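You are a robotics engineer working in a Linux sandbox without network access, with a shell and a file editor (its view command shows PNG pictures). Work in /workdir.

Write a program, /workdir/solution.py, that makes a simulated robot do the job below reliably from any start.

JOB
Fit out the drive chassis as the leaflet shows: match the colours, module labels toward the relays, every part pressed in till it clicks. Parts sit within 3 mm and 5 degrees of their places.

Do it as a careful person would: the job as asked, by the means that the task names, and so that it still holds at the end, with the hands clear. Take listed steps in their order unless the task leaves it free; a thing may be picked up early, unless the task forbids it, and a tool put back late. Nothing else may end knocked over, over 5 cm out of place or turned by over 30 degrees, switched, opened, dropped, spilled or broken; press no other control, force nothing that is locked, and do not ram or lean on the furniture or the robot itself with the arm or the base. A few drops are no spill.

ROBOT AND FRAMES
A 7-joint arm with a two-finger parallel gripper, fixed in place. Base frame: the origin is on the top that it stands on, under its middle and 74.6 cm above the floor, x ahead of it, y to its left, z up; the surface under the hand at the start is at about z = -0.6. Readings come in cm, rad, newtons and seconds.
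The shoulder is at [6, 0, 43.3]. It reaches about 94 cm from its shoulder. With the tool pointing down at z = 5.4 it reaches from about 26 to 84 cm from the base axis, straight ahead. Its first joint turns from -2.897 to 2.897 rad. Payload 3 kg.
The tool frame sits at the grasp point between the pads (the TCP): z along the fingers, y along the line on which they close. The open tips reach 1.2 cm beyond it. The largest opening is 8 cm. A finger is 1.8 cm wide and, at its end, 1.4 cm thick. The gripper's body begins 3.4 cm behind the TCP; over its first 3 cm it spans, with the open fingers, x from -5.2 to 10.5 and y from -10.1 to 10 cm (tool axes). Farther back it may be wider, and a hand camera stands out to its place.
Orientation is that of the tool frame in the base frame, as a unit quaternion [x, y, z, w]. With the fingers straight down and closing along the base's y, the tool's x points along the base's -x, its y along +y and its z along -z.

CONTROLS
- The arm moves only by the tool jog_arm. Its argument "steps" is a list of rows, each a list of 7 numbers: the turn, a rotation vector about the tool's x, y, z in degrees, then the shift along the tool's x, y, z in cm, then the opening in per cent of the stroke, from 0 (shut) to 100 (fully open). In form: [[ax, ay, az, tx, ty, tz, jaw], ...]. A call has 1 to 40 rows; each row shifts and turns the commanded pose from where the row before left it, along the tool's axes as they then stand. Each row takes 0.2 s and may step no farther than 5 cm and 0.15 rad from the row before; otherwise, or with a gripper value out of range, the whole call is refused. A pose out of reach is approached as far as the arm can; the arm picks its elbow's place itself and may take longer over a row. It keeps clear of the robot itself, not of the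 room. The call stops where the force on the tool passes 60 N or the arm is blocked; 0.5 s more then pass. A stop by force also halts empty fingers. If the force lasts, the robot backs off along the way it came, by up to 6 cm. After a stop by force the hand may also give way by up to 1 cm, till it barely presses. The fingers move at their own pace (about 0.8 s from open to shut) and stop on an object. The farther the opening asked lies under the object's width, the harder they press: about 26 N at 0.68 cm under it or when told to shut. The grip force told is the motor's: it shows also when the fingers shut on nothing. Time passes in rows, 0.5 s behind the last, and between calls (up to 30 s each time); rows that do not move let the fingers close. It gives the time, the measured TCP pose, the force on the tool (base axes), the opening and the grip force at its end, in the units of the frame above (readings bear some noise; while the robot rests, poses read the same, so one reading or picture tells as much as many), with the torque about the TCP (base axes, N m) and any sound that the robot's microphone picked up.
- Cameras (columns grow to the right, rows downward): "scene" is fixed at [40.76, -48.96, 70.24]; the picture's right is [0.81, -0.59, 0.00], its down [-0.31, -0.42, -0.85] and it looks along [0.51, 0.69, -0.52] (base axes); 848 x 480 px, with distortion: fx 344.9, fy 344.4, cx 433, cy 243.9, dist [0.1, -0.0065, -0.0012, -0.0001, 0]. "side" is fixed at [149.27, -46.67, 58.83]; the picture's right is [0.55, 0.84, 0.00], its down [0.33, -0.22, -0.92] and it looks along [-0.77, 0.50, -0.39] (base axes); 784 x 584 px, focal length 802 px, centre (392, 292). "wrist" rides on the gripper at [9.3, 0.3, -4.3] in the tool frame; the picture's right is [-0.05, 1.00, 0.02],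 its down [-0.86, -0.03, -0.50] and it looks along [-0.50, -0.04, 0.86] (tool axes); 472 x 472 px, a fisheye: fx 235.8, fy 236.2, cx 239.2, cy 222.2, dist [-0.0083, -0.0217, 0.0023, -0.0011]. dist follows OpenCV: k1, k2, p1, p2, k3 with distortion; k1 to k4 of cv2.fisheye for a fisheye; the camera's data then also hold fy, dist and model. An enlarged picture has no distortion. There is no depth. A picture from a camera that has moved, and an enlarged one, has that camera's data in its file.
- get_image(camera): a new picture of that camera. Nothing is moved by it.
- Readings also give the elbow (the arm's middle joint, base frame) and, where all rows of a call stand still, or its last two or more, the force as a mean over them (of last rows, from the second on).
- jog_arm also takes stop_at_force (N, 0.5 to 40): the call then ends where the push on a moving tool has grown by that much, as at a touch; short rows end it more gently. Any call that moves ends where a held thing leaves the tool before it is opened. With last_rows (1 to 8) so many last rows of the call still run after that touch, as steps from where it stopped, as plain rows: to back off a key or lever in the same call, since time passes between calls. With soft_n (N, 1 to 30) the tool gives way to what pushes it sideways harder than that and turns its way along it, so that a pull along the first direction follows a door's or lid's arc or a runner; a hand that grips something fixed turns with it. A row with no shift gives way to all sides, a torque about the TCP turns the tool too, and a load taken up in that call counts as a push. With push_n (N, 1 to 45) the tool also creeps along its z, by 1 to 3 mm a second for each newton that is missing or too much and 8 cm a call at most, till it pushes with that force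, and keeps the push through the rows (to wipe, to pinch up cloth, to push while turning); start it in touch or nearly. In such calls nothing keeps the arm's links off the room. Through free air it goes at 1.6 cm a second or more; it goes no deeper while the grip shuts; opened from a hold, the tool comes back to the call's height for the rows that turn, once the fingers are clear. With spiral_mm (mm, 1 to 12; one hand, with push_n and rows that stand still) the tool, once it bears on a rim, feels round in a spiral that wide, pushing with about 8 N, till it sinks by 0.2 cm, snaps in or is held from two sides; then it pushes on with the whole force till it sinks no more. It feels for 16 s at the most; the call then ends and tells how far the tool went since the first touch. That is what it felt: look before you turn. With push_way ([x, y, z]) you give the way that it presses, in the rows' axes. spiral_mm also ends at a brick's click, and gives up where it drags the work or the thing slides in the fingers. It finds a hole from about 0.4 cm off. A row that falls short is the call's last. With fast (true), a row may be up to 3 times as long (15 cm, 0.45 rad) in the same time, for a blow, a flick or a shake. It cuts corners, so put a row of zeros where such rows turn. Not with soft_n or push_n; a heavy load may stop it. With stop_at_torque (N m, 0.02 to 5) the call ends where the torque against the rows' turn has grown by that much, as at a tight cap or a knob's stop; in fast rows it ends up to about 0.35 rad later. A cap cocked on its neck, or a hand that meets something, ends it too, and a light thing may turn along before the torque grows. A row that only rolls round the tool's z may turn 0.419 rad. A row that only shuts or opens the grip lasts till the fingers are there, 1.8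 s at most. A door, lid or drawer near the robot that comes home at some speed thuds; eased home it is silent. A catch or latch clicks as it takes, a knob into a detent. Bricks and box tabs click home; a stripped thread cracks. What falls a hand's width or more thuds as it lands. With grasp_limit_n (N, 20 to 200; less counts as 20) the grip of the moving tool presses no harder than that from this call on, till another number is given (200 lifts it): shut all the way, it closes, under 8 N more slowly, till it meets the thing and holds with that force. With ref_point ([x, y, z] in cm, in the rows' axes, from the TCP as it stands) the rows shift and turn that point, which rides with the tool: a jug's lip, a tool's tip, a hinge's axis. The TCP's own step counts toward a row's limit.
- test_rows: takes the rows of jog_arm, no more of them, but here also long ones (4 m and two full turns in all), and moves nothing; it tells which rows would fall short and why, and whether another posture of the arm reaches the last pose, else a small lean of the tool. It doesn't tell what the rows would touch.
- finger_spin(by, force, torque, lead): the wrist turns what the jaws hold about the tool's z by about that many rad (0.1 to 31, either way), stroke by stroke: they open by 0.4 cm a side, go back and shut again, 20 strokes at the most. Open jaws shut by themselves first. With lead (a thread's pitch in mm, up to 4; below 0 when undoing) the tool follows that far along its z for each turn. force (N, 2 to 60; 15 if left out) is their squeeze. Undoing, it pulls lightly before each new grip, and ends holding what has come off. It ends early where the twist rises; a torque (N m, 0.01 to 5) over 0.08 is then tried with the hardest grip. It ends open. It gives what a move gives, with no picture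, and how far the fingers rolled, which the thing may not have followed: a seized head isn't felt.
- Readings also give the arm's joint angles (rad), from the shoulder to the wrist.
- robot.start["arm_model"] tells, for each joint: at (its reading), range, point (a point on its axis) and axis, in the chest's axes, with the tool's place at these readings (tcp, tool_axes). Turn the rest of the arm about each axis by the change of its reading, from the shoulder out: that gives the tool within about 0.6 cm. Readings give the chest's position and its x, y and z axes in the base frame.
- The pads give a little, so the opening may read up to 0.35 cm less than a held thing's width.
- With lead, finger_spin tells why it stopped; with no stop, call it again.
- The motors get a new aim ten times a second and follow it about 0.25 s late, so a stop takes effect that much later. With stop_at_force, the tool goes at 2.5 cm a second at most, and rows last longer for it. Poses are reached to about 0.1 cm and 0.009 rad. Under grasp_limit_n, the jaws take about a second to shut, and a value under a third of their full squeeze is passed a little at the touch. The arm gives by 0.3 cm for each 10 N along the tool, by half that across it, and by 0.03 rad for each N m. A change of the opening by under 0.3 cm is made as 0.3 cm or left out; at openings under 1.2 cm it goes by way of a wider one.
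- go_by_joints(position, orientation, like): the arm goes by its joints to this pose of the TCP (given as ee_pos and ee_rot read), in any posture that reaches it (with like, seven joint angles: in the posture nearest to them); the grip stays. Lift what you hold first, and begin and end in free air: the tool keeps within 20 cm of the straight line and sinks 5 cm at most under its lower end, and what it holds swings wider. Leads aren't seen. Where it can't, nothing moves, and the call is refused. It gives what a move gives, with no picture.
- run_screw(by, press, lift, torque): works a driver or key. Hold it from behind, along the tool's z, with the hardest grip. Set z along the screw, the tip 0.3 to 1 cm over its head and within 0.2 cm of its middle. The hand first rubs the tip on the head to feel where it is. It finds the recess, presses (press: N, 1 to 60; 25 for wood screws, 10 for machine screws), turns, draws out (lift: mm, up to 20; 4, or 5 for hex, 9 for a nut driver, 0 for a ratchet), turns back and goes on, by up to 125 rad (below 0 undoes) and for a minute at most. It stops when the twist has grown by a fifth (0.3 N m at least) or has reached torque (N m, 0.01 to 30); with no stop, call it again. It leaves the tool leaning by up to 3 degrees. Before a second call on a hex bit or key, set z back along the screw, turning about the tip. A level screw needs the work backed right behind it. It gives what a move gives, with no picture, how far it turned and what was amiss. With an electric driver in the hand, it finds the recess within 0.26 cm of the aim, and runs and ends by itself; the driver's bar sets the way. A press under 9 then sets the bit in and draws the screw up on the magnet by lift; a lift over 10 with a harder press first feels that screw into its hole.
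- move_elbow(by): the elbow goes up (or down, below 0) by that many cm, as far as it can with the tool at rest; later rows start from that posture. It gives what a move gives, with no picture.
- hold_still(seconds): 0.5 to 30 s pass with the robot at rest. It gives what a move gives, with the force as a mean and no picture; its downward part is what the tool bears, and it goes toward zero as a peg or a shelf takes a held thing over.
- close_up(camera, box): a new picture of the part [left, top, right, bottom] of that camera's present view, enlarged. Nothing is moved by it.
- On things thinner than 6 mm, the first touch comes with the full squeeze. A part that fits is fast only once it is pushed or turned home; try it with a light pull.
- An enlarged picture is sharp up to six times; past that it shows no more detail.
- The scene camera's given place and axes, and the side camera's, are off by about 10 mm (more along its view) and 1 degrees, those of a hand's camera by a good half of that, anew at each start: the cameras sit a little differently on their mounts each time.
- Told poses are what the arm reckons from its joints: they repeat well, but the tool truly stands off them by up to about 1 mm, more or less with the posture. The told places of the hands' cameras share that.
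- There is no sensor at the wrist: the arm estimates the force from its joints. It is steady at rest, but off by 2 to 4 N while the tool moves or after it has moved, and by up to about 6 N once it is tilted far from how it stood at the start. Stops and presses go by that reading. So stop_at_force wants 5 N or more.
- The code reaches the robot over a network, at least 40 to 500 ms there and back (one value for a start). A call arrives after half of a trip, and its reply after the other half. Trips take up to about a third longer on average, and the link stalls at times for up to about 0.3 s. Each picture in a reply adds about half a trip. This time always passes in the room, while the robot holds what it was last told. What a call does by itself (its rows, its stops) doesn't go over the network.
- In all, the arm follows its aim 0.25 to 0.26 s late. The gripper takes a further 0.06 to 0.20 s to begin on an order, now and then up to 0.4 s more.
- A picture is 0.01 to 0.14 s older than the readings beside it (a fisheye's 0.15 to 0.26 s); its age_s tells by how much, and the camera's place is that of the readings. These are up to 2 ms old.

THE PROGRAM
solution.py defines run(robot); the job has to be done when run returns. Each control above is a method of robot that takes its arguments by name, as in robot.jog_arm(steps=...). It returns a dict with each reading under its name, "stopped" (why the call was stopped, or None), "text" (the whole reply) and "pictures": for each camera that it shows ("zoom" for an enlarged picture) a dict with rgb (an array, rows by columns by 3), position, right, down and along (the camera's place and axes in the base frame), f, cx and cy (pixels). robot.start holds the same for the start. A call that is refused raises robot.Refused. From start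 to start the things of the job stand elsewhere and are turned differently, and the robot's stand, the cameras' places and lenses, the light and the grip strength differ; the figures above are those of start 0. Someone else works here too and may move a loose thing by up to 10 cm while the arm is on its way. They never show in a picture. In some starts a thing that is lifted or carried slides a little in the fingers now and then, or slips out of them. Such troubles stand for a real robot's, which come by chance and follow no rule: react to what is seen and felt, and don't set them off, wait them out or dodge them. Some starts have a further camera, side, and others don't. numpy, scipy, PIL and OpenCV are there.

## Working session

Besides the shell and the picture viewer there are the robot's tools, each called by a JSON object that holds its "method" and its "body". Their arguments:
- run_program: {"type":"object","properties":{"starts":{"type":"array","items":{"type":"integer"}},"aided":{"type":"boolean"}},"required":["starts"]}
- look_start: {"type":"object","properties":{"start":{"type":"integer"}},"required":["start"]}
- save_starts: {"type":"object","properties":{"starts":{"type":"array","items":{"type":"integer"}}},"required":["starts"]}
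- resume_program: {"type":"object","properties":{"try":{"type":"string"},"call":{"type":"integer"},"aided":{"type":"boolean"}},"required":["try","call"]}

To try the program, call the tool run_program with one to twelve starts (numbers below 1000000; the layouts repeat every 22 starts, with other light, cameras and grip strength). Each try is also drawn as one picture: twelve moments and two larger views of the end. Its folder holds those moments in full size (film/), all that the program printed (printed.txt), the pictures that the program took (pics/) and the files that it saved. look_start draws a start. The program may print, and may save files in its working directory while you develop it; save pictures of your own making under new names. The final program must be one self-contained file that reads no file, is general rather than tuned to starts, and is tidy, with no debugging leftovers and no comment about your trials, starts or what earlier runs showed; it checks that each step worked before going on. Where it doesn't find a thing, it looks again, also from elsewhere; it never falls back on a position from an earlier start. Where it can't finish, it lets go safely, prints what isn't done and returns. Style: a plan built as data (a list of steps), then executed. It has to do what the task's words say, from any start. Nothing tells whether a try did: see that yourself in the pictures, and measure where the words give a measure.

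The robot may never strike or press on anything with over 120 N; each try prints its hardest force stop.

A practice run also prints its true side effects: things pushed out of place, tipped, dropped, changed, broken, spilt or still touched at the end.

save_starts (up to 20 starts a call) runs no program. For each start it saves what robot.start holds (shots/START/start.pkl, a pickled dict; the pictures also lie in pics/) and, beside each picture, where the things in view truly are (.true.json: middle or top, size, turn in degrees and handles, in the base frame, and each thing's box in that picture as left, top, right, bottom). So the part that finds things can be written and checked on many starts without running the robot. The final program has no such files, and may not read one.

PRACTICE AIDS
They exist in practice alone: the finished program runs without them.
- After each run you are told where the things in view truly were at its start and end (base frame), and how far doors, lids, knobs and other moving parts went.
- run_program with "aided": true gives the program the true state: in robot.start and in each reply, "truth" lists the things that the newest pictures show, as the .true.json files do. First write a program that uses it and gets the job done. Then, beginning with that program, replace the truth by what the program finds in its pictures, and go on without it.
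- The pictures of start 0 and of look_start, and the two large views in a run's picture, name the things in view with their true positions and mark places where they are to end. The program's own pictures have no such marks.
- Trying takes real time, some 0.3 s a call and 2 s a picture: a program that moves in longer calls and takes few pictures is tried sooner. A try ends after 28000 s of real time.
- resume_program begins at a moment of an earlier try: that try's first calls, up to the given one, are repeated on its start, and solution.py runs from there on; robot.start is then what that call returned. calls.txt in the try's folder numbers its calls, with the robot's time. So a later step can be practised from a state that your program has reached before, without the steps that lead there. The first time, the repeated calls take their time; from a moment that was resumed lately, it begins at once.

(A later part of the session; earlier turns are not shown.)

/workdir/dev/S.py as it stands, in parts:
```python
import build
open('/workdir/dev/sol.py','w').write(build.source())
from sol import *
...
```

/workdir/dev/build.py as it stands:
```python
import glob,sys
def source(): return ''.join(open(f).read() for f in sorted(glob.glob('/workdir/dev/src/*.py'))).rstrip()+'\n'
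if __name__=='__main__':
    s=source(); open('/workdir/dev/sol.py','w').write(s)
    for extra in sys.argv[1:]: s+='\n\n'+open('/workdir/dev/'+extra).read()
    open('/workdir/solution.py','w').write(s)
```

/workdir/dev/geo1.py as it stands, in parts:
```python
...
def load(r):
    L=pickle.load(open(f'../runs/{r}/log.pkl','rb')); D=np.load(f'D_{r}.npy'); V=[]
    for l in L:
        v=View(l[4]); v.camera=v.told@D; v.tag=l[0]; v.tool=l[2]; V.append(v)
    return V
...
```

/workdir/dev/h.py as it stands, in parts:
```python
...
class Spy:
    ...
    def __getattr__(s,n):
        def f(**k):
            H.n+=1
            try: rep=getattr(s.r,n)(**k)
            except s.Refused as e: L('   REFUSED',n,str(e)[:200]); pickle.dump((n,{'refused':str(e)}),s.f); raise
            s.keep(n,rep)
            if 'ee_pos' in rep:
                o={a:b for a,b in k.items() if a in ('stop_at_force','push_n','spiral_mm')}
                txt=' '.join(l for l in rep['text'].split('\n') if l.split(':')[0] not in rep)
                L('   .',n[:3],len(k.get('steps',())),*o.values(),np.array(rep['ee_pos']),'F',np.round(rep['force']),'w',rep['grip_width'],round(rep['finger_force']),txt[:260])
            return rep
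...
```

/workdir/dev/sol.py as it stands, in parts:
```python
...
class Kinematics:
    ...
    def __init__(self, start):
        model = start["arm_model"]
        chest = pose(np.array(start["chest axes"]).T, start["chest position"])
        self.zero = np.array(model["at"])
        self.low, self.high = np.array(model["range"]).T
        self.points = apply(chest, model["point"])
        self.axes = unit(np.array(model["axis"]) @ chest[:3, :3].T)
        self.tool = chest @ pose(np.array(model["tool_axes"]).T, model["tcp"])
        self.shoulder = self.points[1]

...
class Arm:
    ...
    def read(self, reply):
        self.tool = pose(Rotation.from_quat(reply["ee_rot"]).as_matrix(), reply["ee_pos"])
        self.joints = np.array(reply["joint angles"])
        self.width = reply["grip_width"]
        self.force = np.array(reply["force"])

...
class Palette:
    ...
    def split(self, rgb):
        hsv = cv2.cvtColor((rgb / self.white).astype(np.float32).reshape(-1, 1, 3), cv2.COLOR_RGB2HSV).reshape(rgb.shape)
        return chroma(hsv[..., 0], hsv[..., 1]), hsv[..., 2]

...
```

View /workdir/runs/011_start119/film.png

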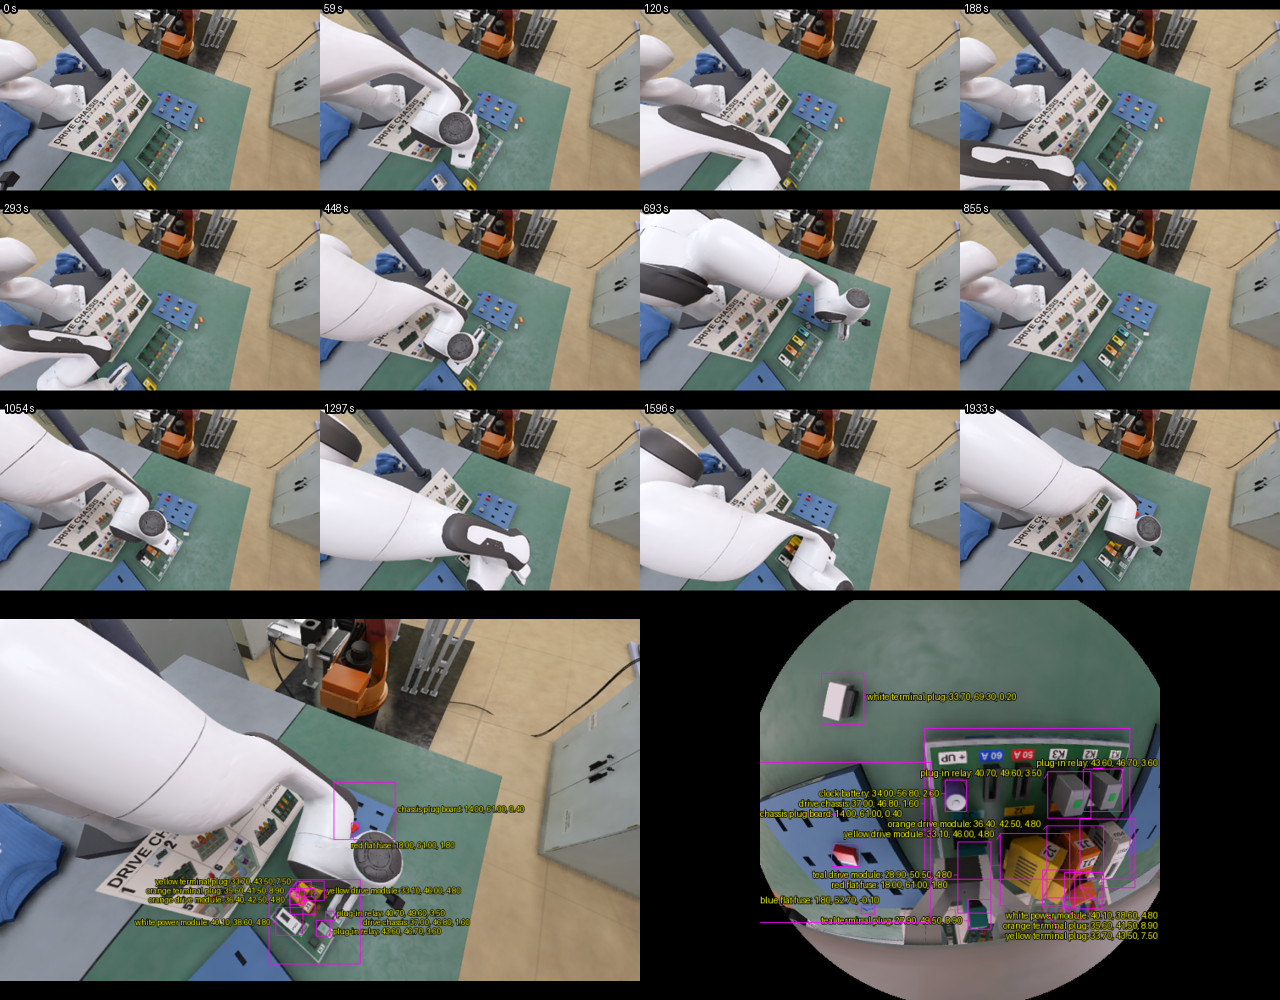

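```bash
cd /workdir/dev && cat > rp.py <<'E'
import pickle
def replies(run):
    f=open(f'/workdir/runs/{run}/replies.pkl','rb'); out=[]
    while True:
        try: out.append(pickle.load(f))
        except Exception: return out
E
python3 - <<'E'
import sys; sys.path.insert(0,'/workdir/dev')
from rp import *
R=replies('011_start119')
for i in (231,232,297,301): print(i,repr(R[i][1]['text']),[k for k in R[i][1]])
import collections
base={'clock','ee_pos','ee_rot','force','moment','grip_width','finger_force','joint angles','elbow','chest position','chest axes','mean force'}
C=collections.defaultdict(list)
import re
for i,(n,r) in enumerate(R):
    if 'ee_pos' in r:
        for l in r['text'].split('\n'):
            if l.split(':')[0] not in base: C[re.sub(r'[-\d.]+','#',l)].append(i)
for k,v in C.items(): print(k[:300],v[:14])
E
cd ../runs/011_start119; grep -E "let go|SETBACK|PLAN" log.txt | cut -c1-150
```

```text
231 "clock: 319.8\nee_pos: [39.99, 38.59, 6.1]\nee_rot: [-0.365, 0.931, 0.001, 0.002]\nforce: [0.7, 0.2, -0.6]\nmoment: [-0.07, 0.06, -0.2]\ngrip_width: 2.52\nfinger_force: 34.9\njoint angles: [0.824, 0.686, 0.017, 2.243, -0.054, 0.211, 0.143]\nelbow: [23.8, 19.52, 62.6]\njoints allow a turn about the tool's z of: [2.793, -4.538]\nchest position: [0.0, -0.01, 43.27]\nchest axes: [[1.0, 0.0, 0.0], [0.0, 1.0, 0.0], [0.0, 0.0, 1.0]]\nstopped in row 22: the force on the tool changed by as much as was asked; the commanded pose now lies on the row's line, as far along as the tool got" ['stopped', 'text', 'clock', 'ee_pos', 'ee_rot', 'force', 'moment', 'grip_width', 'finger_force', 'joint angles', 'elbow', "joints allow a turn about the tool's z of", 'chest position', 'chest axes', 'stopped in row 22', 'truth', 'pictures']
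232 "clock: 325.0\nee_pos: [39.8, 38.52, 5.99]\nee_rot: [-0.363, 0.932, 0.001, 0.01]\nforce: [2.4, 0.1, 1.4]\nmean force: [0.86, -0.63, 5.63]\nmoment: [0.03, 0.11, -0.05]\ngrip_width: 2.52\nfinger_force: 33.8\njoint angles: [0.838, 0.686, 0.007, 2.257, -0.058, 0.182, 0.154]\nelbow: [23.6, 19.6, 62.51]\njoints allow a turn about the tool's z of: [2.793, -4.538]\nthe tool went since the first touch: [-0.18, -0.1, -0.01]\nchest position: [0.0, -0.01, 43.27]\nchest axes: [[1.0, 0.0, 0.0], [0.0, 1.0, 0.0], [0.0, 0.0, 1.0]]\nstopped in row 1: it sank and bears again, or is held from two sides; the commanded pose is now the measured one" ['stopped', 'text', 'clock', 'ee_pos', 'ee_rot', 'force', 'mean force', 'moment', 'grip_width', 'finger_force', 'joint angles', 'elbow', "joints allow a turn about the tool's z of", 'the tool went since the first touch', 'chest position', 'chest axes', 'stopped in row 1', 'truth', 'pictures']
297 "clock: 424.6\nee_pos: [36.23, 42.61, 7.96]\nee_rot: [-0.362, 0.932, -0.009, -0.015]\nforce: [0.3, 0.6, 1.6]\nmean force: [-0.14, -0.32, 4.87]\nmoment: [-0.02, -0.18, -0.01]\ngrip_width: 2.52\nfinger_force: 33.8\njoint angles: [0.923, 0.646, 0.024, 2.215, -0.042, 0.314, 0.241]\nelbow: [21.31, 20.51, 63.58]\njoints allow a turn about the tool's z of: [2.618, -4.538]\nthe tool went since the first touch: [0.02, 0.01, -0.39]\nchest position: [0.0, -0.01, 43.27]\nchest axes: [[1.0, 0.0, 0.0], [0.0, 1.0, 0.0], [0.0, 0.0, 1.0]]\nstopped in row 1: it sank and bears again, or is held from two sides; the commanded pose is now the measured one" ['stopped', 'text', 'clock', 'ee_pos', 'ee_rot', 'force', 'mean force', 'moment', 'grip_width', 'finger_force', 'joint angles', 'elbow', "joints allow a turn about the tool's z of", 'the tool went since the first touch',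 'chest position', 'chest axes', 'stopped in row 1', 'truth', 'pictures']
301 "clock: 430.2\nee_pos: [36.25, 42.64, 7.61]\nee_rot: [-0.363, 0.932, -0.008, -0.015]\nforce: [-8.6, -11.0, 38.4]\nmoment: [-0.18, -0.14, 0.21]\ngrip_width: 2.52\nfinger_force: 34.0\njoint angles: [0.923, 0.658, 0.024, 2.21, -0.044, 0.307, 0.241]\nelbow: [21.41, 20.7, 63.32]\njoints allow a turn about the tool's z of: [2.618, -4.538]\nchest position: [-0.02, -0.03, 43.27]\nchest axes: [[1.0, 0.0, 0.0005], [0.0, 1.0, 0.0005], [-0.0005, -0.0005, 1.0]]" ['stopped', 'text', 'clock', 'ee_pos', 'ee_rot', 'force', 'moment', 'grip_width', 'finger_force', 'joint angles', 'elbow', "joints allow a turn about the tool's z of", 'chest position', 'chest axes', 'truth', 'pictures']
joints allow a turn about the tool's z of: [#, #] [1, 210, 215, 217, 218, 219, 220, 221, 226, 229, 230, 231, 232, 233]
stopped in row #: the force on the tool changed by as much as was asked; the commanded pose now lies on the row's line, as far along as the tool got [231, 264, 296, 310, 339, 372, 406, 437, 572, 600, 627, 661, 694, 752]
the tool went since the first touch: [#, #, #] [232, 265, 297, 340, 373, 407, 438, 628, 662, 695, 753, 788, 1014, 1045]
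stopped in row #: it sank and bears again, or is held from two sides; the commanded pose is now the measured one [232, 265, 297, 340, 373, 407, 438, 628, 662, 695, 753, 788, 1014, 1045]
heard: thud [461, 902]
stopped: the held thing left the tool; the commanded pose is now the measured one [461, 902]
heard: snap [695, 1290, 1300]
stopped in row #: the held thing left the tool; the commanded pose is now the measured one [809]
heard: pop [1291]
[209] PLAN white module x+0/+0 o1.6 w2.52>seat:1 tcp[0.  0.  1.2] to[39.98 38.65  4.02] 216
[232] SETBACK it didn't come down where it should
[233]   let go at [39.83 38.55  4.82] up[-0.   -0.02  1.  ] in holder [0.05 0.14 0.78] clicks 0
[241] PLAN white module x-2/+0 o1.6 w2.52>seat:0 tcp[0.  0.  0.3] to[39.97 38.62  4.07] 254
[265] SETBACK it didn't come down where it should
[266]   let go at [40.09 38.61  4.78] up[-0. -0.  1.] in holder [-0.12 -0.16  0.8 ] clicks 0
[274] PLAN orange module x+0/+0 o1.6 w2.52>seat:1 tcp[0. 0. 3.] to[36.23 42.58  4.  ] 290
[303]   let go at [36.24 42.65  4.04] up[-0.   -0.01  1.  ] in holder [ 0.03 -0.08  0.01] clicks 0
[317] PLAN yellow module x+0/+0 o1.6 w2.52>seat:1 tcp[0.  0.  2.1] to[32.54 46.57  4.03] 349
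[340] SETBACK it didn't come down where it should
[341]   let go at [32.6  46.57  4.73] up[0.02 0.   1.  ] in holder [-0.04 -0.04  0.75] clicks 0
[349] PLAN yellow module x+2/+0 o1.6 w2.52>seat:1 tcp[0.  0.  2.1] to[32.55 46.57  4.  ] 402
[373] SETBACK it didn't come down where it should
[374]   let go at [32.54 46.56  4.83] up[-0.01  0.01  1.  ] in holder [0.01 0.01 0.86] clicks 0
[385] PLAN teal module x+0/+0 o1.6 w2.52>seat:1 tcp[0. 0. 3.] to[28.88 50.55  3.99] 472
[407] SETBACK it didn't come down where it should
[408]   let go at [28.92 50.48  4.8 ] up[0.02 0.   1.  ] in holder [-0.09 -0.    0.8 ] clicks 0
[416] PLAN teal module x+2/+0 o1.6 w2.52>seat:1 tcp[0. 0. 3.] to[28.85 50.55  4.03] 529
[438] SETBACK it didn't come down where it should
[439]   let go at [28.82 50.51  4.74] up[ 0.01 -0.03  1.  ] in holder [-0.02  0.07  0.73] clicks 0
[447] PLAN white plug y+7/+7 o1.6 w3.10>lie:15 tcp[1.11 0.   0.5 ] to[60.   22.    2.09] 580
[461] SETBACK the held thing left the tool; the commanded pose is now the measured one
[462]   let go at [36.9  66.32 10.64] up[0.98 0.01 0.21] in holder [ 23.19 -17.88   3.32] clicks 0
[539] PLAN white plug y-29/+60 o1.6 w3.10>stand:11 tcp[1.08 0.   0.61] to[60.   22.    2.62] 660
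[544] SETBACK it doesn't lie where it did
[552] PLAN orange plug y-8/-7 o1.6 w3.10>lie:14 tcp[1.11 0.   0.5 ] to[60.   22.    2.09] 671
[573]   let go at [60.04 22.02  2.08] up[ 1. -0.  0.] in holder [-32.34  -4.97  -5.79] clicks 0
[575] PLAN orange plug y-29/+60 o1.6 w3.10>stand:7 tcp[1.08 0.   0.61] to[60.   22.    2.62] 701
[601]   let go at [59.97 22.    2.63] up[ 0. -0.  1.] in holder [-32.31  -4.91  -5.23] clicks 0
[603] PLAN orange plug x+0/+0 o1.6 w1.55>seat:1 tcp[0.   0.   1.21] to[35.29 41.81  7.57] 735
[628] SETBACK it didn't come down where it should
[629]   let go at [35.39 41.97  8.61] up[ 0.02 -0.01  1.  ] in holder [ 0.15 -0.19  1.13] clicks 0
[640] PLAN orange plug x+3/+0 o1.6 w1.55>seat:1 tcp[0.   0.   1.21] to[35.36 41.74  7.52] 784
[662] SETBACK it didn't come down where it should
[663]   let go at [35.52 41.79  8.6 ] up[ 0. -0.  1.] in holder [-0.27 -0.11  1.11] clicks 0
[671] PLAN yellow plug x-1/+0 o1.6 w1.55>seat:3 tcp[0.   0.   1.67] to[31.6  45.73  7.57] 828
[695] SETBACK it didn't come down where it should
[696]   let go at [31.57 45.86  8.3 ] up[-0. -0.  1.] in holder [ 0.08  0.22 -0.19] clicks 0
[704] PLAN yellow plug y+2/+0 o1.6 w3.10>seat:3 tcp[-0.    0.    1.67] to[31.6  45.73  7.57] 882
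[719] SETBACK the yellow module isn't where it was
[720]   let go at [31.63 45.77 11.19] up[ 0.34 -0.03  0.94] in holder [-0.05  0.38  2.79] clicks 0
[731] PLAN teal plug x-2/+0 o1.6 w1.55>seat:2 tcp[0.   0.   1.67] to[27.92 49.71  7.57] 911
[753] SETBACK it didn't come down where it should
[754]   let go at [28.05 49.45  8.76] up[ 0.02 -0.01  1.  ] in holder [-0.26  0.22  0.34] clicks 0
[762] PLAN teal plug x+3/+0 o1.6 w1.55>seat:2 tcp[0.   0.   0.76] to[27.92 49.71  7.57] 967
[788] SETBACK it didn't come down where it should
[789]   let go at [28.01 49.49  8.75] up[-0.01  0.01  1.  ] in holder [-0.14  0.1   0.48] clicks 0
[797] PLAN relay K1 D-14/-15 o1.6 w4.40>lie:20 tcp[ 1.04 -0.96 -0.75] to[57.   28.    2.38] 1037
[809] SETBACK stopped in row 8: the held thing left the tool; the commanded pose is now the measured one
[810]   let go at [24.95 54.15 10.75] up[ 1.    0.   -0.01] in holder [22.86  8.84  7.95] clicks 0
[886] PLAN relay K1 z+46/-45 o1.6 w4.05>lie:19 tcp[-0.71  1.35 -0.01] to[57.   28.    2.38] 1124
[902] SETBACK the held thing left the tool; the commanded pose is now the measured one
[903]   let go at [45.9  57.42 13.73] up[-0.28  0.78  0.55] in holder [10.67 -9.36 11.03] clicks 0
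[989] PLAN relay K2 x+0/+0 o1.6 w2.13>seat:1 tcp[0.   0.   1.44] to[43.49 46.68  3.05] 1221
[1014] SETBACK it didn't come down where it should
[1015]   let go at [43.64 46.63  3.55] up[-0.01  0.    1.  ] in holder [-0.01 -0.06  0.53] clicks 0
[1023] PLAN relay K2 x-9/-7 o1.6 w2.13>seat:1 tcp[ 0.   -0.04  0.87] to[43.59 46.6   3.04] 1282
[1045] SETBACK it didn't come down where it should
[1046]   let go at [43.61 46.75  3.58] up[-0.01 -0.    1.  ] in holder [ 0.1  -0.14  0.58] clicks 0
[1054] PLAN relay K3 x+0/+0 o1.6 w2.13>seat:3 tcp[0. 0. 2.] to[40.8  49.55  3.02] 1334
[1081] SETBACK it didn't come down where it should
[1082]   let go at [40.85 49.49  3.62] up[0.02 0.01 1.  ] in holder [-0.08  0.01  0.62] clicks 0
[1090] PLAN relay K3 x-21/+0 o0.6 w2.13>seat:6 tcp[0. 0. 2.] to[40.8  49.55  3.02] 1404
[1113] SETBACK it didn't come down where it should
[1114]   let go at [40.82 49.54  3.51] up[-0.02 -0.01  1.  ] in holder [-0.02  0.01  0.5 ] clicks 0
[1122] PLAN red fuse y+0/+0 o1.6 w2.90>stand:33 tcp[-0.17  0.    1.3 ] to[18.   61.    2.86] 1472
[1144]   let go at [17.96 60.97  2.8 ] up[0. 0. 1.] in holder [20.95  9.18  0.27] clicks 0
[1146] PLAN red fuse x+0/+0 o1.6 w1.16>stand:32 tcp[0.  0.  0.8] to[18.   61.    2.86] 1508
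[1151] SETBACK it doesn't lie where it did
[1159] PLAN red fuse y+3/+7 o1.6 w2.90>lie:34 tcp[1.16 0.   0.54] to[18.   61.    1.89] 1520
[1180]   let go at [18.01 61.01  1.88] up[ 1. -0.  0.] in holder [20.94  9.11 -0.69] clicks 0
[1182] PLAN red fuse y+0/+0 o1.6 w2.90>lie:33 tcp[0.99 0.   0.5 ] to[18.   61.    1.89] 1552
[1202]   let go at [17.94 61.08  1.9 ] up[ 1.  0. -0.] in holder [21.05  9.12 -0.67] clicks 0
[1204] PLAN red fuse y+0/+0 o1.6 w2.90>lie:33 tcp[0.99 0.   0.5 ] to[18.   61.    1.89] 1580
[1224]   let go at [18.01 61.    1.89] up[ 1. -0. -0.] in holder [20.93  9.12 -0.68] clicks 0
[1226] PLAN red fuse y+0/+0 o1.6 w2.90>lie:33 tcp[0.99 0.   0.5 ] to[18.   61.    1.89] 1608
[1246]   let go at [18.04 61.07  1.88] up[ 1. -0. -0.] in holder [20.96  9.04 -0.68] clicks 0
[1248] PLAN blue fuse NONE 1635
[1248] SETBACK there is no way to take it
[1256] PLAN blue fuse NONE 1641
[1256] SETBACK there is no way to take it
[1264] PLAN battery x+0/+0 o1.6 w1.63>seat:3 tcp[0.   0.   0.81] to[34.07 56.77  2.52] 1648
[1292]   let go at [34.08 56.79  2.71] up[0.01 0.   1.  ] in holder [-0.02 -0.02  0.18] clicks 0
```

```bash
cd /workdir/runs/011_start119 && show(){ awk -F'[][]' -v a=$1 -v b=$2 '$2>=a && $2<=b' log.txt | cut -c1-170; echo; }; show 309 322; show 692 703; show 1286 1307; show 455 461; show 540 551; show 803 809; show 895 902
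```

```text
[309]    . jog 5 12 [36.02 42.47  9.06] F [-0.  1. -1.] w 0.0 26 
[310]    truth orange drive module (36.3, 42.6, 4.5) 133.0 2
[310]    . jog 14 7 [36.03 42.44  8.74] F [-0. -0.  2.] w 0.0 26 
[311]    . jog 3 [35.99 42.49  8.72] F [-3. -3. 12.] w 0.0 26 
[312]    . jog 3 [35.98 42.5   8.74] F [-6. -4. 21.] w 0.0 26 
[313]    . jog 3 [35.97 42.5   8.74] F [-6. -7. 28.] w 0.0 26 
[314]    . jog 3 [35.95 42.54  8.63] F [-10. -10.  38.] w 0.0 26 
[315]    truth orange drive module (36.3, 42.6, 4.4) 133.0 2
[315]    . jog 3 [36.01 42.41  8.69] F [ 1. -0.  2.] w 0.0 26 
[316]    . jog 4 [36.03 42.49 10.18] F [ 0. -0. -1.] w 0.0 26 
[317]    . jog 2 [35.98 42.45 11.61] F [ 0. -0. -2.] w 0.0 26 
[317] PLAN yellow module x+0/+0 o1.6 w2.52>seat:1 tcp[0.  0.  2.1] to[32.54 46.57  4.03] 349
[318]    . jog 1 [35.99 42.46 11.6 ] F [ 0. -0. -3.] w 4.07 0 
[319]    . go_ 0 [50.93 39.64 10.94] F [ 1.  1. -1.] w 4.07 0 
[320]    . hol 0 [50.93 39.65 10.97] F [ 0.  0. -0.] w 4.07 0 
[321]   sight 0.98 d[-0.02 -0.02  0.02] r[-0.   0.2  0.1]
[322]    . jog 8 12 [50.92 39.65  7.13] F [1. 0. 0.] w 4.07 0 

[692]    truth yellow terminal plug (31.6, 45.8, 9.3) 133.0 1
[692]    . jog 4 [31.63 45.76 10.9 ] F [ 2. -0.  0.] w 1.48 34 
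[693]    truth yellow drive module (32.6, 46.6, 4.8) 132.0 2
[693]    truth yellow terminal plug (31.7, 45.7, 9.1) 133.0 1
[693]    . jog 2 [31.74 45.76 10.64] F [0. 1. 1.] w 1.48 34 
[694]    truth yellow terminal plug (31.8, 45.8, 8.9) 133.0 1
[694]    . jog 17 7 [31.77 45.81 10.43] F [2. 0. 2.] w 1.48 34 
[695]    truth yellow drive module (32.5, 46.7, 4.8) 133.0 1
[695]    truth orange terminal plug (35.5, 41.8, 8.6) -46.0 2
[695]    truth yellow terminal plug (31.6, 45.9, 8.3) 133.0 1
[695]    . jog 1 10 3 [31.6  45.86  9.86] F [ 1. -0.  3.] w 1.48 33 
[695] SETBACK it didn't come down where it should
[696]    truth yellow drive module (32.6, 46.7, 4.8) 133.0 2
[696]    truth orange terminal plug (35.5, 41.8, 8.7) -46.0 2
[696]    truth yellow terminal plug (31.7, 45.9, 8.4) 133.0 1
[696]    . jog 1 [31.59 45.84  9.72] F [ 0.  0. -0.] w 2.27 0 
[696]   let go at [31.57 45.86  8.3 ] up[-0. -0.  1.] in holder [ 0.08  0.22 -0.19] clicks 0
[697]    . jog 4 [31.63 45.86 11.29] F [ 1. -0. -1.] w 2.27 0 
[698]    . jog 2 [31.6  45.81 12.75] F [ 1.  0. -1.] w 2.27 0 
[699]    . go_ 0 [35.49 53.3  23.15] F [-0.  0. -1.] w 2.27 0 
[700]    . hol 0 [35.48 53.29 23.15] F [-0.  0. -0.] w 2.27 0 
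[702]    . go_ 0 [41.19 43.47 19.54] F [ 1.  1. -0.] w 2.27 0 
[703]    . hol 0 [41.19 43.47 19.53] F [ 1.  0. -0.] w 2.27 0 

[1286]    truth clock battery (34.1, 56.8, 2.7) -179.0 1
[1286]    . jog 17 7 [34.08 56.76  3.35] F [ 1.  1. -1.] w 1.62 34 
[1287]    truth clock battery (34.1, 56.8, 2.7) -179.0 0
[1287]    . jog 3 [34.09 56.77  3.32] F [-1. -6.  9.] w 1.62 34 
[1288]    truth teal terminal plug (27.8, 49.5, 8.9) 133.0 17
[1288]    . jog 3 [34.1  56.78  3.31] F [ -3. -10.  18.] w 1.62 34 
[1289]    truth orange terminal plug (35.6, 41.5, 8.9) -47.0 15
[1289]    . jog 3 [34.1  56.78  3.31] F [ -5. -14.  25.] w 1.62 34 
[1290]    . jog 3 [34.1  56.78  3.31] F [ -7. -18.  34.] w 1.62 34 
[1291]    . jog 4 [34.1  56.78  3.34] F [ 0. -2.  1.] w 1.62 34 
[1292]    . jog 1 [34.09 56.77  3.34] F [ 1.  1. -1.] w 2.02 0 
[1292]   let go at [34.08 56.79  2.71] up[0.01 0.   1.  ] in holder [-0.02 -0.02  0.18] clicks 0
[1293]    . jog 4 [34.1  56.89  4.8 ] F [ 1.  1. -2.] w 2.02 0 
[1294]    . jog 6 [34.02 56.8  10.8 ] F [ 2.  2. -1.] w 2.02 0 
[1295]    . jog 1 [34.03 56.8  10.79] F [ 2.  2. -1.] w 0.0 26 
[1296]    . go_ 0 [34.13 56.72 10.88] F [ 0.  1. -2.] w 0.0 25 
[1297]    . go_ 0 [34.06 56.78 11.05] F [ 1.  0. -0.] w 0.0 26 
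[1298]    . hol 0 [34.07 56.77 11.06] F [ 0. -0. -0.] w 0.0 26 
[1299]    . jog 10 12 [34.1  56.85  6.35] F [ 1.  0. -1.] w 0.0 26 
[1300]    truth teal terminal plug (27.9, 49.5, 8.9) 133.0 16
[1300]    truth clock battery (34.0, 56.8, 2.6) -179.0 0
[1300]    . jog 14 7 [34.15 56.86  5.4 ] F [ 0.  0. -0.] w 0.0 26 
[1301]    . jog 3 [34.14 56.85  5.39] F [-1. -3.  8.] w 0.0 26 
[1302]    . jog 3 [34.14 56.85  5.38] F [-3. -6. 15.] w 0.0 25 
[1303]    truth plug-in relay (40.7, 49.6, 3.5) 132.0 2
[1303]    . jog 3 [34.14 56.85  5.37] F [-5. -8. 23.] w 0.0 26 
[1304]    . jog 3 [34.15 56.85  5.36] F [ -6. -11.  30.] w 0.0 26 
[1305]    . jog 4 [34.14 56.83  5.4 ] F [0. 0. 0.] w 0.0 26 
[1306]    . jog 4 [34.12 56.77  6.9 ] F [ 1. -1. -3.] w 0.0 25 
[1307]    . jog 4 [34.04 56.72 10.93] F [ 2.  1. -2.] w 0.0 26 

[455]   sight 0.74 d[ 0.01  0.06 -0.03] r[-7.4  3.9 -0.1]
[456]    . jog 2 [28.17 71.43  2.47] F [ 1. -1.  1.] w 4.72 0 
[457]    . jog 5 8 [28.17 71.46  1.31] F [ 1. -0. -1.] w 4.72 0 
[458]    truth white terminal plug (28.3, 71.9, 0.2) -9.0 90
[458]    . jog 1 [28.18 71.46  1.32] F [ 1. -0. -1.] w 3.02 34 
[459]    truth white terminal plug (28.3, 71.9, 1.6) -2.0 90
[459]    . jog 4 [28.17 71.45  2.8 ] F [ 1.  1. -1.] w 3.02 34 
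[460]    truth white terminal plug (28.4, 71.9, 10.6) -8.0 90
[460]    . jog 8 [28.19 71.47 11.77] F [ 1.  1. -1.] w 3.02 34 
[461]    truth white terminal plug (31.0, 64.2, 0.2) -16.0 90
[461]    . go_ 0 [36.53 66.09 11.88] F [ 1. -0.  0.] w 0.0 26 
[461] SETBACK the held thing left the tool; the commanded pose is now the measured one

[540]    . jog 1 [34.61 66.44 11.68] F [0. 1. 0.] w 4.72 0 
[541]    . go_ 0 [31.63 64.06 13.68] F [ 2.  0. -1.] w 4.72 0 
[542]    . go_ 0 [31.66 64.08 11.17] F [ 3. -0.  0.] w 4.72 0 
[543]    . hol 0 [31.65 64.09 11.2 ] F [ 3. -0.  0.] w 4.72 0 
[544] SETBACK it doesn't lie where it did
[545]    . jog 4 [31.67 64.08 12.75] F [ 3. -0. -1.] w 4.72 0 
[546]    . jog 2 [31.67 64.1  14.24] F [ 3. -0. -2.] w 4.72 0 
[547]    . go_ 0 [23.24 67.1  14.98] F [ 1.  0. -1.] w 4.72 0 
[548]    . hol 0 [23.23 67.09 14.98] F [ 1.  0. -2.] w 4.72 0 
[550]    . go_ 0 [34.69 67.01 11.32] F [ 1. -0.  0.] w 4.72 0 
[551]    . hol 0 [34.68 67.   11.31] F [ 1. -0.  0.] w 4.72 0 

[803]    . jog 15 12 [23.7  55.36  3.52] F [-0.  0. -1.] w 6.05 0 
[804]   sight 0.9 d[ 0.01 -0.01 -0.02] r[ 0.1  0.1 -0. ]
[805]    . jog 2 [23.69 55.33  3.16] F [-0. -0. -0.] w 6.05 0 
[806]    . jog 7 8 [23.69 55.31  1.55] F [ 0. -0. -1.] w 6.05 0 
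[807]    truth drive chassis (37.0, 46.9, 1.6) 133.0 0
[807]    truth orange drive module (36.4, 42.6, 4.8) 133.0 4
[807]    truth yellow drive module (33.0, 46.1, 4.8) 133.0 40
[807]    truth orange terminal plug (35.5, 41.6, 8.9) -46.0 15
[807]    truth yellow terminal plug (33.7, 43.5, 7.5) 131.0 39
[807]    truth plug-in relay (25.0, 54.9, 0.5) 36.0 91
[807]    truth plug-in relay (10.4, 65.7, 2.6) -38.0 0
[807]    truth plug-in relay (14.4, 52.0, 2.6) -38.0 0
[807]    truth red flat fuse (7.2, 57.8, 1.9) 141.0 0
[807]    truth clock battery (4.6, 59.3, 2.9) -73.0 0
[807]    truth chassis plug board (14.0, 61.0, 0.4) 142.0 0
[807]    . jog 1 [23.41 55.66  1.67] F [-5.  7.  0.] w 2.77 34 
[808]    truth drive chassis (37.0, 46.8, 1.6) 133.0 0
[808]    truth white power module (40.1, 38.6, 4.8) 133.0 5
[808]    truth orange drive module (36.4, 42.5, 4.8) 133.0 4
[808]    truth yellow drive module (33.1, 46.0, 4.8) 133.0 40
[808]    truth teal drive module (28.9, 50.5, 4.8) 133.0 1
[808]    truth orange terminal plug (35.5, 41.5, 8.9) -46.0 15
[808]    truth teal terminal plug (28.0, 49.6, 8.9) 133.0 4
[808]    truth plug-in relay (25.0, 54.6, 1.6) -40.0 105
[808]    . jog 4 [23.44 55.52  3.05] F [-3.  5. -3.] w 2.52 34 
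[809]    truth white terminal plug (33.1, 68.3, 0.2) 103.0 90
[809]    truth plug-in relay (36.3, 62.6, 1.1) -73.0 72
[809]    . jog 8 [23.69 55.32 12.  ] F [ 0.  1. -2.] w 0.0 27 
[809] SETBACK stopped in row 8: the held thing left the tool; the commanded pose is now the measured one

[895]   sight 0.76 d[-0.04 -0.07 -0.12] r[-2.8  2.  -0.3]
[896]    . jog 2 [38.2  63.2   3.67] F [4. 0. 0.] w 5.65 0 
[897]    . jog 8 8 [38.2  63.27  1.82] F [ 4. -0.  0.] w 5.65 0 
[898]    truth plug-in relay (37.8, 64.0, 0.7) -65.0 91
[898]    . jog 1 [38.2  63.25  1.81] F [ 4. -0.  0.] w 4.0 34 
[899]    truth plug-in relay (37.8, 63.9, 2.3) -65.0 91
[899]    . jog 4 [38.18 63.23  3.35] F [ 4. -0. -1.] w 4.0 34 
[900]    truth plug-in relay (37.8, 64.0, 11.2) -65.0 91
[900]    . jog 8 [38.14 63.29 12.31] F [ 4. -0. -2.] w 4.0 34 
[901]    truth plug-in relay (37.7, 64.0, 13.5) -65.0 91
[901]    . go_ 0 [38.07 63.31 14.61] F [ 4.  0. -1.] w 4.0 34 
[902]    truth plug-in relay (71.7, 63.2, 1.0) -97.0 87
[902]    . go_ 0 [46.   56.57 14.94] F [ 5. -1. -1.] w 0.0 26 
[902] SETBACK the held thing left the tool; the commanded pose is now the measured one
```

```bash
cd /workdir/dev
cat > x5.py <<'E'
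np.set_printoptions(precision=2,suppress=True,linewidth=250)
class R:
    def __init__(s,robot,name):
        s.r=robot; s.name=name; s.f=open('log.txt','w'); s.jaw=0; s.go('hold_still',seconds=.5)
    def go(s,n,**k):
        r=getattr(s.r,n)(**k); s.R=Rotation.from_quat(r['ee_rot']).as_matrix(); s.F=np.array(r['force']); s.p=np.array(r['ee_pos']); s.text=r['text']
        t=r.get('truth') or []; t=t.get('things',[]) if isinstance(t,dict) else t
        print(r['clock'],{a:b for a,b in k.items() if a not in('steps','push_way')},s.p,s.F,np.array(r.get('mean force',0)),r['grip_width'],[(x['centre'],x['yaw'],x['tilt']) for x in t if s.name in x['name']],[l[:40] for l in r['text'].split('\n') if l[:5] in('heard','stopp')],file=s.f,flush=True)
    def mv(s,d,n=1,**k): s.go('jog_arm',steps=[[0,0,0,*map(float,np.array(d)@s.R/n),s.jaw]]*n,**k)
def run(robot):
    a=R(robot,'white power')
    for i in range(12): a.mv(-.12*Z)
    a.mv(1.44*Z,6)
    a.jaw=45; a.mv(0*Z); a.mv(5*Z,5); a.jaw=0; a.mv(0*Z)
    a.mv(-1.8*Z,4)
    for i in range(22):
        a.mv(-.15*Z+a.F*(1,1,0)*0.015)
        if a.F[2]>50: break
    a.mv(4*Z,8); a.go('hold_still',seconds=3); a.go('hold_still',seconds=10)
E
python3 build.py x5.py
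```

```text
(no output)
```

{"method": "resume_program", "body": {"try": "011_start119", "call": 231, "aided": true}}

```text
start 119: the program ran to its end; ended at 373 s after 40 calls; force stops 0; side effects: the hand isn't clear of kit rack module white; picture: runs/012_start119/film.png
truly, at the start (base frame, cm): drive chassis middle [37.0, 47.0, 1.6], turned 133.0 degrees; white power module middle [46.6, 25.6, 3.5], turned 127.0 degrees; orange drive module middle [56.3, 32.8, 3.5], turned 127.0 degrees; yellow drive module middle [50.9, 39.7, 2.4], turned -49.0 degrees; teal drive module middle [51.5, 19.1, 3.5], turned 127.0 degrees; white terminal plug middle [28.3, 71.9, 0.2], turned 65.0 degrees; orange terminal plug middle [24.6, 76.4, 0.2], turned 91.0 degrees; yellow terminal plug middle [15.2, 62.0, 1.9], turned -39.0 degrees; teal terminal plug middle [24.3, 64.0, 1.9], turned -39.0 degrees; plug-in relay middle [24.6, 54.4, 0.4], turned 8.0 degrees; plug-in relay middle [10.7, 65.6, 2.6], turned -39.0 degrees; plug-in relay middle [14.6, 51.9, 2.6], turned -39.0 degrees; red flat fuse middle [7.4, 57.7, 1.9], turned 141.0 degrees; blue flat fuse middle [1.8, 52.7, -0.1], turned -23.0 degrees; clock battery middle [4.9, 59.2, 2.9], turned -73.0 degrees; chassis module board middle [53.9, 25.9, 0.4], turned 127.0 degrees
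truly, at the end (base frame, cm): drive chassis middle [37.0, 47.0, 1.6], turned 133.0 degrees; white power module middle [40.1, 38.7, 4.5], turned 133.0 degrees; orange drive module middle [56.3, 32.8, 3.5], turned 127.0 degrees; yellow drive module middle [50.9, 39.7, 2.4], turned -49.0 degrees; teal drive module middle [51.5, 19.1, 3.5], turned 127.0 degrees; white terminal plug middle [28.3, 71.9, 0.2], turned 65.0 degrees; orange terminal plug middle [24.6, 76.4, 0.2], turned 91.0 degrees; yellow terminal plug middle [15.2, 62.0, 1.9], turned -39.0 degrees; teal terminal plug middle [24.3, 64.0, 1.9], turned -39.0 degrees; plug-in relay middle [24.6, 54.4, 0.4], turned 8.0 degrees; plug-in relay middle [10.7, 65.6, 2.6], turned -39.0 degrees; plug-in relay middle [14.6, 51.9, 2.6], turned -39.0 degrees; red flat fuse middle [7.4, 57.7, 1.9], turned 141.0 degrees; blue flat fuse middle [1.8, 52.7, -0.1], turned -23.0 degrees; clock battery middle [4.9, 59.2, 2.9], turned -73.0 degrees; chassis module board middle [53.9, 25.9, 0.4], turned 127.0 degrees
```

```bash
cd /workdir/runs; cat $(ls -d 012*)/log.txt | cut -c1-170
```

```text
321.0 {'seconds': 0.5} [40.   38.62  6.1 ] [ 1.  -0.2 -0.8] [ 0.8   0.07 -0.8 ] 2.52 [([40.0, 38.7, 4.9], 133.0, 0)] []
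321.9 {} [40.   38.63  6.05] [ 0.7 -1.1  1.5] 0 2.52 [([40.0, 38.7, 4.8], 133.0, 0)] []
322.8 {} [40.   38.61  6.02] [ 0.6 -1.6  4.9] 0 2.52 [([40.0, 38.7, 4.8], 133.0, 0)] []
323.7 {} [40.   38.61  5.97] [-0.6 -2.7  7. ] 0 2.52 [([40.0, 38.7, 4.7], 133.0, 0)] []
324.6 {} [40.   38.61  5.97] [-1.  -2.9  8.4] 0 2.52 [([40.0, 38.7, 4.7], 133.0, 0)] []
325.5 {} [40.   38.63  5.91] [-0.8 -4.3 11.2] 0 2.52 [([40.0, 38.7, 4.7], 133.0, 0)] []
326.4 {} [40.   38.63  5.89] [-1.7 -4.8 13. ] 0 2.52 [([40.0, 38.7, 4.7], 133.0, 0)] []
327.3 {} [40.   38.64  5.88] [-2.7 -5.7 15.7] 0 2.52 [([40.0, 38.7, 4.7], 133.0, 0)] []
328.2 {} [40.   38.64  5.86] [-3.3 -6.7 18.7] 0 2.52 [([40.0, 38.7, 4.6], 133.0, 0)] []
329.1 {} [39.98 38.62  5.84] [-3.7 -7.5 20.8] 0 2.52 [([40.0, 38.7, 4.6], 133.0, 0)] []
330.0 {} [39.99 38.63  5.71] [-3.8 -4.7 20.6] 0 2.52 [([40.0, 38.7, 4.5], 133.0, 0)] []
330.9 {} [39.99 38.63  5.71] [-4.9 -5.5 22.7] 0 2.52 [([40.0, 38.7, 4.5], 133.0, 0)] []
331.8 {} [40.01 38.64  5.62] [-5.7 -6.3 25.9] 0 2.52 [([40.0, 38.7, 4.4], 133.0, 1)] []
333.7 {} [39.99 38.63  6.08] [ 1.   0.8 -1.1] 0 2.52 [([40.0, 38.7, 4.9], 133.0, 1)] []
334.8 {} [39.97 38.61  6.05] [ 0.2 -0.5 -0.3] [ 0.79  0.33 -0.72] 3.64 [([40.0, 38.7, 4.9], 133.0, 2)] []
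336.5 {} [39.93 38.61 11.04] [ 0.9 -0.2 -1.8] 0 3.64 [([40.0, 38.7, 4.9], 133.0, 2)] []
337.8 {} [39.93 38.62 11.02] [ 0.7 -0.3 -1.6] [ 0.72 -0.09 -1.65] 0.0 [([40.0, 38.7, 4.9], 133.0, 2)] []
339.3 {} [39.91 38.61  9.2 ] [0.3 1.  0.5] 0 0.0 [([40.0, 38.7, 4.9], 133.0, 2)] []
340.2 {} [39.92 38.63  9.07] [ 0.2 -0.5  0.7] 0 0.0 [([40.0, 38.7, 4.8], 133.0, 2)] []
341.1 {} [39.95 38.66  9.02] [ 0.4 -0.9  3.1] 0 0.0 [([40.0, 38.7, 4.8], 133.0, 3)] []
342.0 {} [39.98 38.64  8.99] [0.3 0.2 4.8] 0 0.0 [([40.1, 38.7, 4.7], 133.0, 3)] []
342.9 {} [40.   38.65  8.94] [ 0.  -0.3  7.6] 0 0.0 [([40.1, 38.7, 4.7], 133.0, 3)] []
343.8 {} [40.03 38.67  8.92] [-0.9 -0.4 10.2] 0 0.0 [([40.1, 38.7, 4.6], 133.0, 4)] []
344.7 {} [40.02 38.7   8.91] [ 0.1 -1.7 12.6] 0 0.0 [([40.1, 38.7, 4.6], 133.0, 4)] []
345.6 {} [40.02 38.7   8.9 ] [-0.3 -0.9 14.8] 0 0.0 [([40.1, 38.7, 4.6], 133.0, 4)] []
346.5 {} [40.03 38.71  8.88] [-0.8 -1.9 17.2] 0 0.0 [([40.1, 38.7, 4.6], 133.0, 4)] []
347.4 {} [40.03 38.71  8.88] [-2.4 -3.2 22.4] 0 0.0 [([40.1, 38.7, 4.6], 133.0, 4)] []
348.3 {} [40.02 38.71  8.87] [-2.4 -1.8 24.2] 0 0.0 [([40.1, 38.7, 4.6], 133.0, 4)] []
349.2 {} [40.03 38.69  8.8 ] [-3.4 -3.1 27.6] 0 0.0 [([40.1, 38.7, 4.5], 133.0, 4)] []
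350.1 {} [40.03 38.69  8.8 ] [-3.9 -1.7 31.4] 0 0.0 [([40.1, 38.7, 4.5], 133.0, 4)] []
351.0 {} [40.03 38.69  8.8 ] [-2.2 -2.5 33.1] 0 0.0 [([40.1, 38.7, 4.5], 133.0, 4)] []
351.9 {} [40.02 38.69  8.8 ] [-2.8 -3.5 36.1] 0 0.0 [([40.1, 38.7, 4.5], 133.0, 4)] []
352.8 {} [40.02 38.69  8.8 ] [-0.8 -2.6 39.5] 0 0.0 [([40.1, 38.7, 4.5], 133.0, 4)] []
353.7 {} [40.02 38.69  8.79] [-1.6 -3.4 42.1] 0 0.0 [([40.1, 38.7, 4.5], 133.0, 4)] []
354.6 {} [40.02 38.69  8.79] [-1.9 -2.3 45.9] 0 0.0 [([40.1, 38.7, 4.5], 133.0, 4)] []
355.6 {} [40.02 38.68  8.79] [-2.9 -3.  48.7] 0 0.0 [([40.1, 38.7, 4.5], 133.0, 4)] []
356.4 {} [40.01 38.68  8.79] [-3.2 -1.8 52.6] 0 0.0 [([40.1, 38.7, 4.5], 133.0, 4)] []
358.8 {} [39.59 38.17 10.4 ] [-0.1 -0.8 -1.1] 0 0.0 [([40.1, 38.7, 4.5], 133.0, 2)] []
362.4 {'seconds': 3} [39.6  38.17 10.4 ] [ 0.3 -0.6 -1.1] [ 0.42 -0.64 -0.94] 0.0 [([40.1, 38.7, 4.5], 133.0, 2)] []
373.2 {'seconds': 10} [39.6  38.17 10.4 ] [ 0.4 -0.6 -0.8] [ 0.37 -0.64 -0.88] 0.0 [([40.1, 38.7, 4.5], 133.0, 2)] []
```

```bash
cd /workdir/dev && python3 - <<'E'
s=open('x5.py').read(); s=s[:s.index('def run(robot)')]
open('x5.py','w').write(s)
open('x6.py','w').write('''def run(robot):
    a=R(robot,'white power')
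    for i in range(22):
        a.mv(-(.3 if i<4 else .15)*Z+a.F*(1,1,0)*0.02)
        if a.F[2]>50 or 'snap' in a.text: break
    a.mv(-.15*Z); a.mv(-.15*Z)
    for i in range(4): a.mv((a.F-3*Z)*0.022,2)
    a.jaw=45; a.mv(0*Z); a.mv(5*Z,5); a.go('hold_still',seconds=3); a.mv(-5*Z,5); a.jaw=0; a.mv(0*Z)
    for i in range(12):
        a.mv(.2*Z)
        if 'pop' in a.text: break
    a.mv((6.05-a.p[2])*Z,3); a.jaw=45; a.mv(0*Z); a.mv(5*Z,5); a.jaw=0; a.mv(0*Z)
    a.mv(np.array([40.0-.73*.78,38.66-.68*.78,9.2])-a.p,4)
    for i in range(22):
        a.mv(-.25*Z+a.F*(1,1,0)*0.02)
        if a.F[2]>50 or 'snap' in a.text: break
    a.mv(6*Z,8); a.go('hold_still',seconds=3)
''')
E
python3 build.py x5.py x6.py
```

```text
(no output)
```

{"method": "resume_program", "body": {"try": "011_start119", "call": 231, "aided": true}}

```text
start 119: the program ran to its end; ended at 371 s after 41 calls; force stops 1, the hardest at 93 N; side effects: none; picture: runs/013_start119/film.png
truly, at the start (base frame, cm): drive chassis middle [37.0, 47.0, 1.6], turned 133.0 degrees; white power module middle [46.6, 25.6, 3.5], turned 127.0 degrees; orange drive module middle [56.3, 32.8, 3.5], turned 127.0 degrees; yellow drive module middle [50.9, 39.7, 2.4], turned -49.0 degrees; teal drive module middle [51.5, 19.1, 3.5], turned 127.0 degrees; white terminal plug middle [28.3, 71.9, 0.2], turned 65.0 degrees; orange terminal plug middle [24.6, 76.4, 0.2], turned 91.0 degrees; yellow terminal plug middle [15.2, 62.0, 1.9], turned -39.0 degrees; teal terminal plug middle [24.3, 64.0, 1.9], turned -39.0 degrees; plug-in relay middle [24.6, 54.4, 0.4], turned 8.0 degrees; plug-in relay middle [10.7, 65.6, 2.6], turned -39.0 degrees; plug-in relay middle [14.6, 51.9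, 2.6], turned -39.0 degrees; red flat fuse middle [7.4, 57.7, 1.9], turned 141.0 degrees; blue flat fuse middle [1.8, 52.7, -0.1], turned -23.0 degrees; clock battery middle [4.9, 59.2, 2.9], turned -73.0 degrees; chassis module board middle [53.9, 25.9, 0.4], turned 127.0 degrees
truly, at the end (base frame, cm): drive chassis middle [37.0, 47.0, 1.6], turned 133.0 degrees; white power module middle [39.9, 38.6, 4.0], turned 133.0 degrees; orange drive module middle [56.3, 32.8, 3.5], turned 127.0 degrees; yellow drive module middle [50.9, 39.7, 2.4], turned -49.0 degrees; teal drive module middle [51.5, 19.1, 3.5], turned 127.0 degrees; white terminal plug middle [28.3, 71.9, 0.2], turned 65.0 degrees; orange terminal plug middle [24.6, 76.4, 0.2], turned 91.0 degrees; yellow terminal plug middle [15.2, 62.0, 1.9], turned -39.0 degrees; teal terminal plug middle [24.3, 64.0, 1.9], turned -39.0 degrees; plug-in relay middle [24.6, 54.4, 0.4], turned 8.0 degrees; plug-in relay middle [10.7, 65.6, 2.6], turned -39.0 degrees; plug-in relay middle [14.6, 51.9, 2.6], turned -39.0 degrees; red flat fuse middle [7.4, 57.7, 1.9], turned 141.0 degrees; blue flat fuse middle [1.8, 52.7, -0.1], turned -23.0 degrees; clock battery middle [4.9, 59.2, 2.9], turned -73.0 degrees; chassis module board middle [53.9, 25.9, 0.4], turned 127.0 degrees
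```

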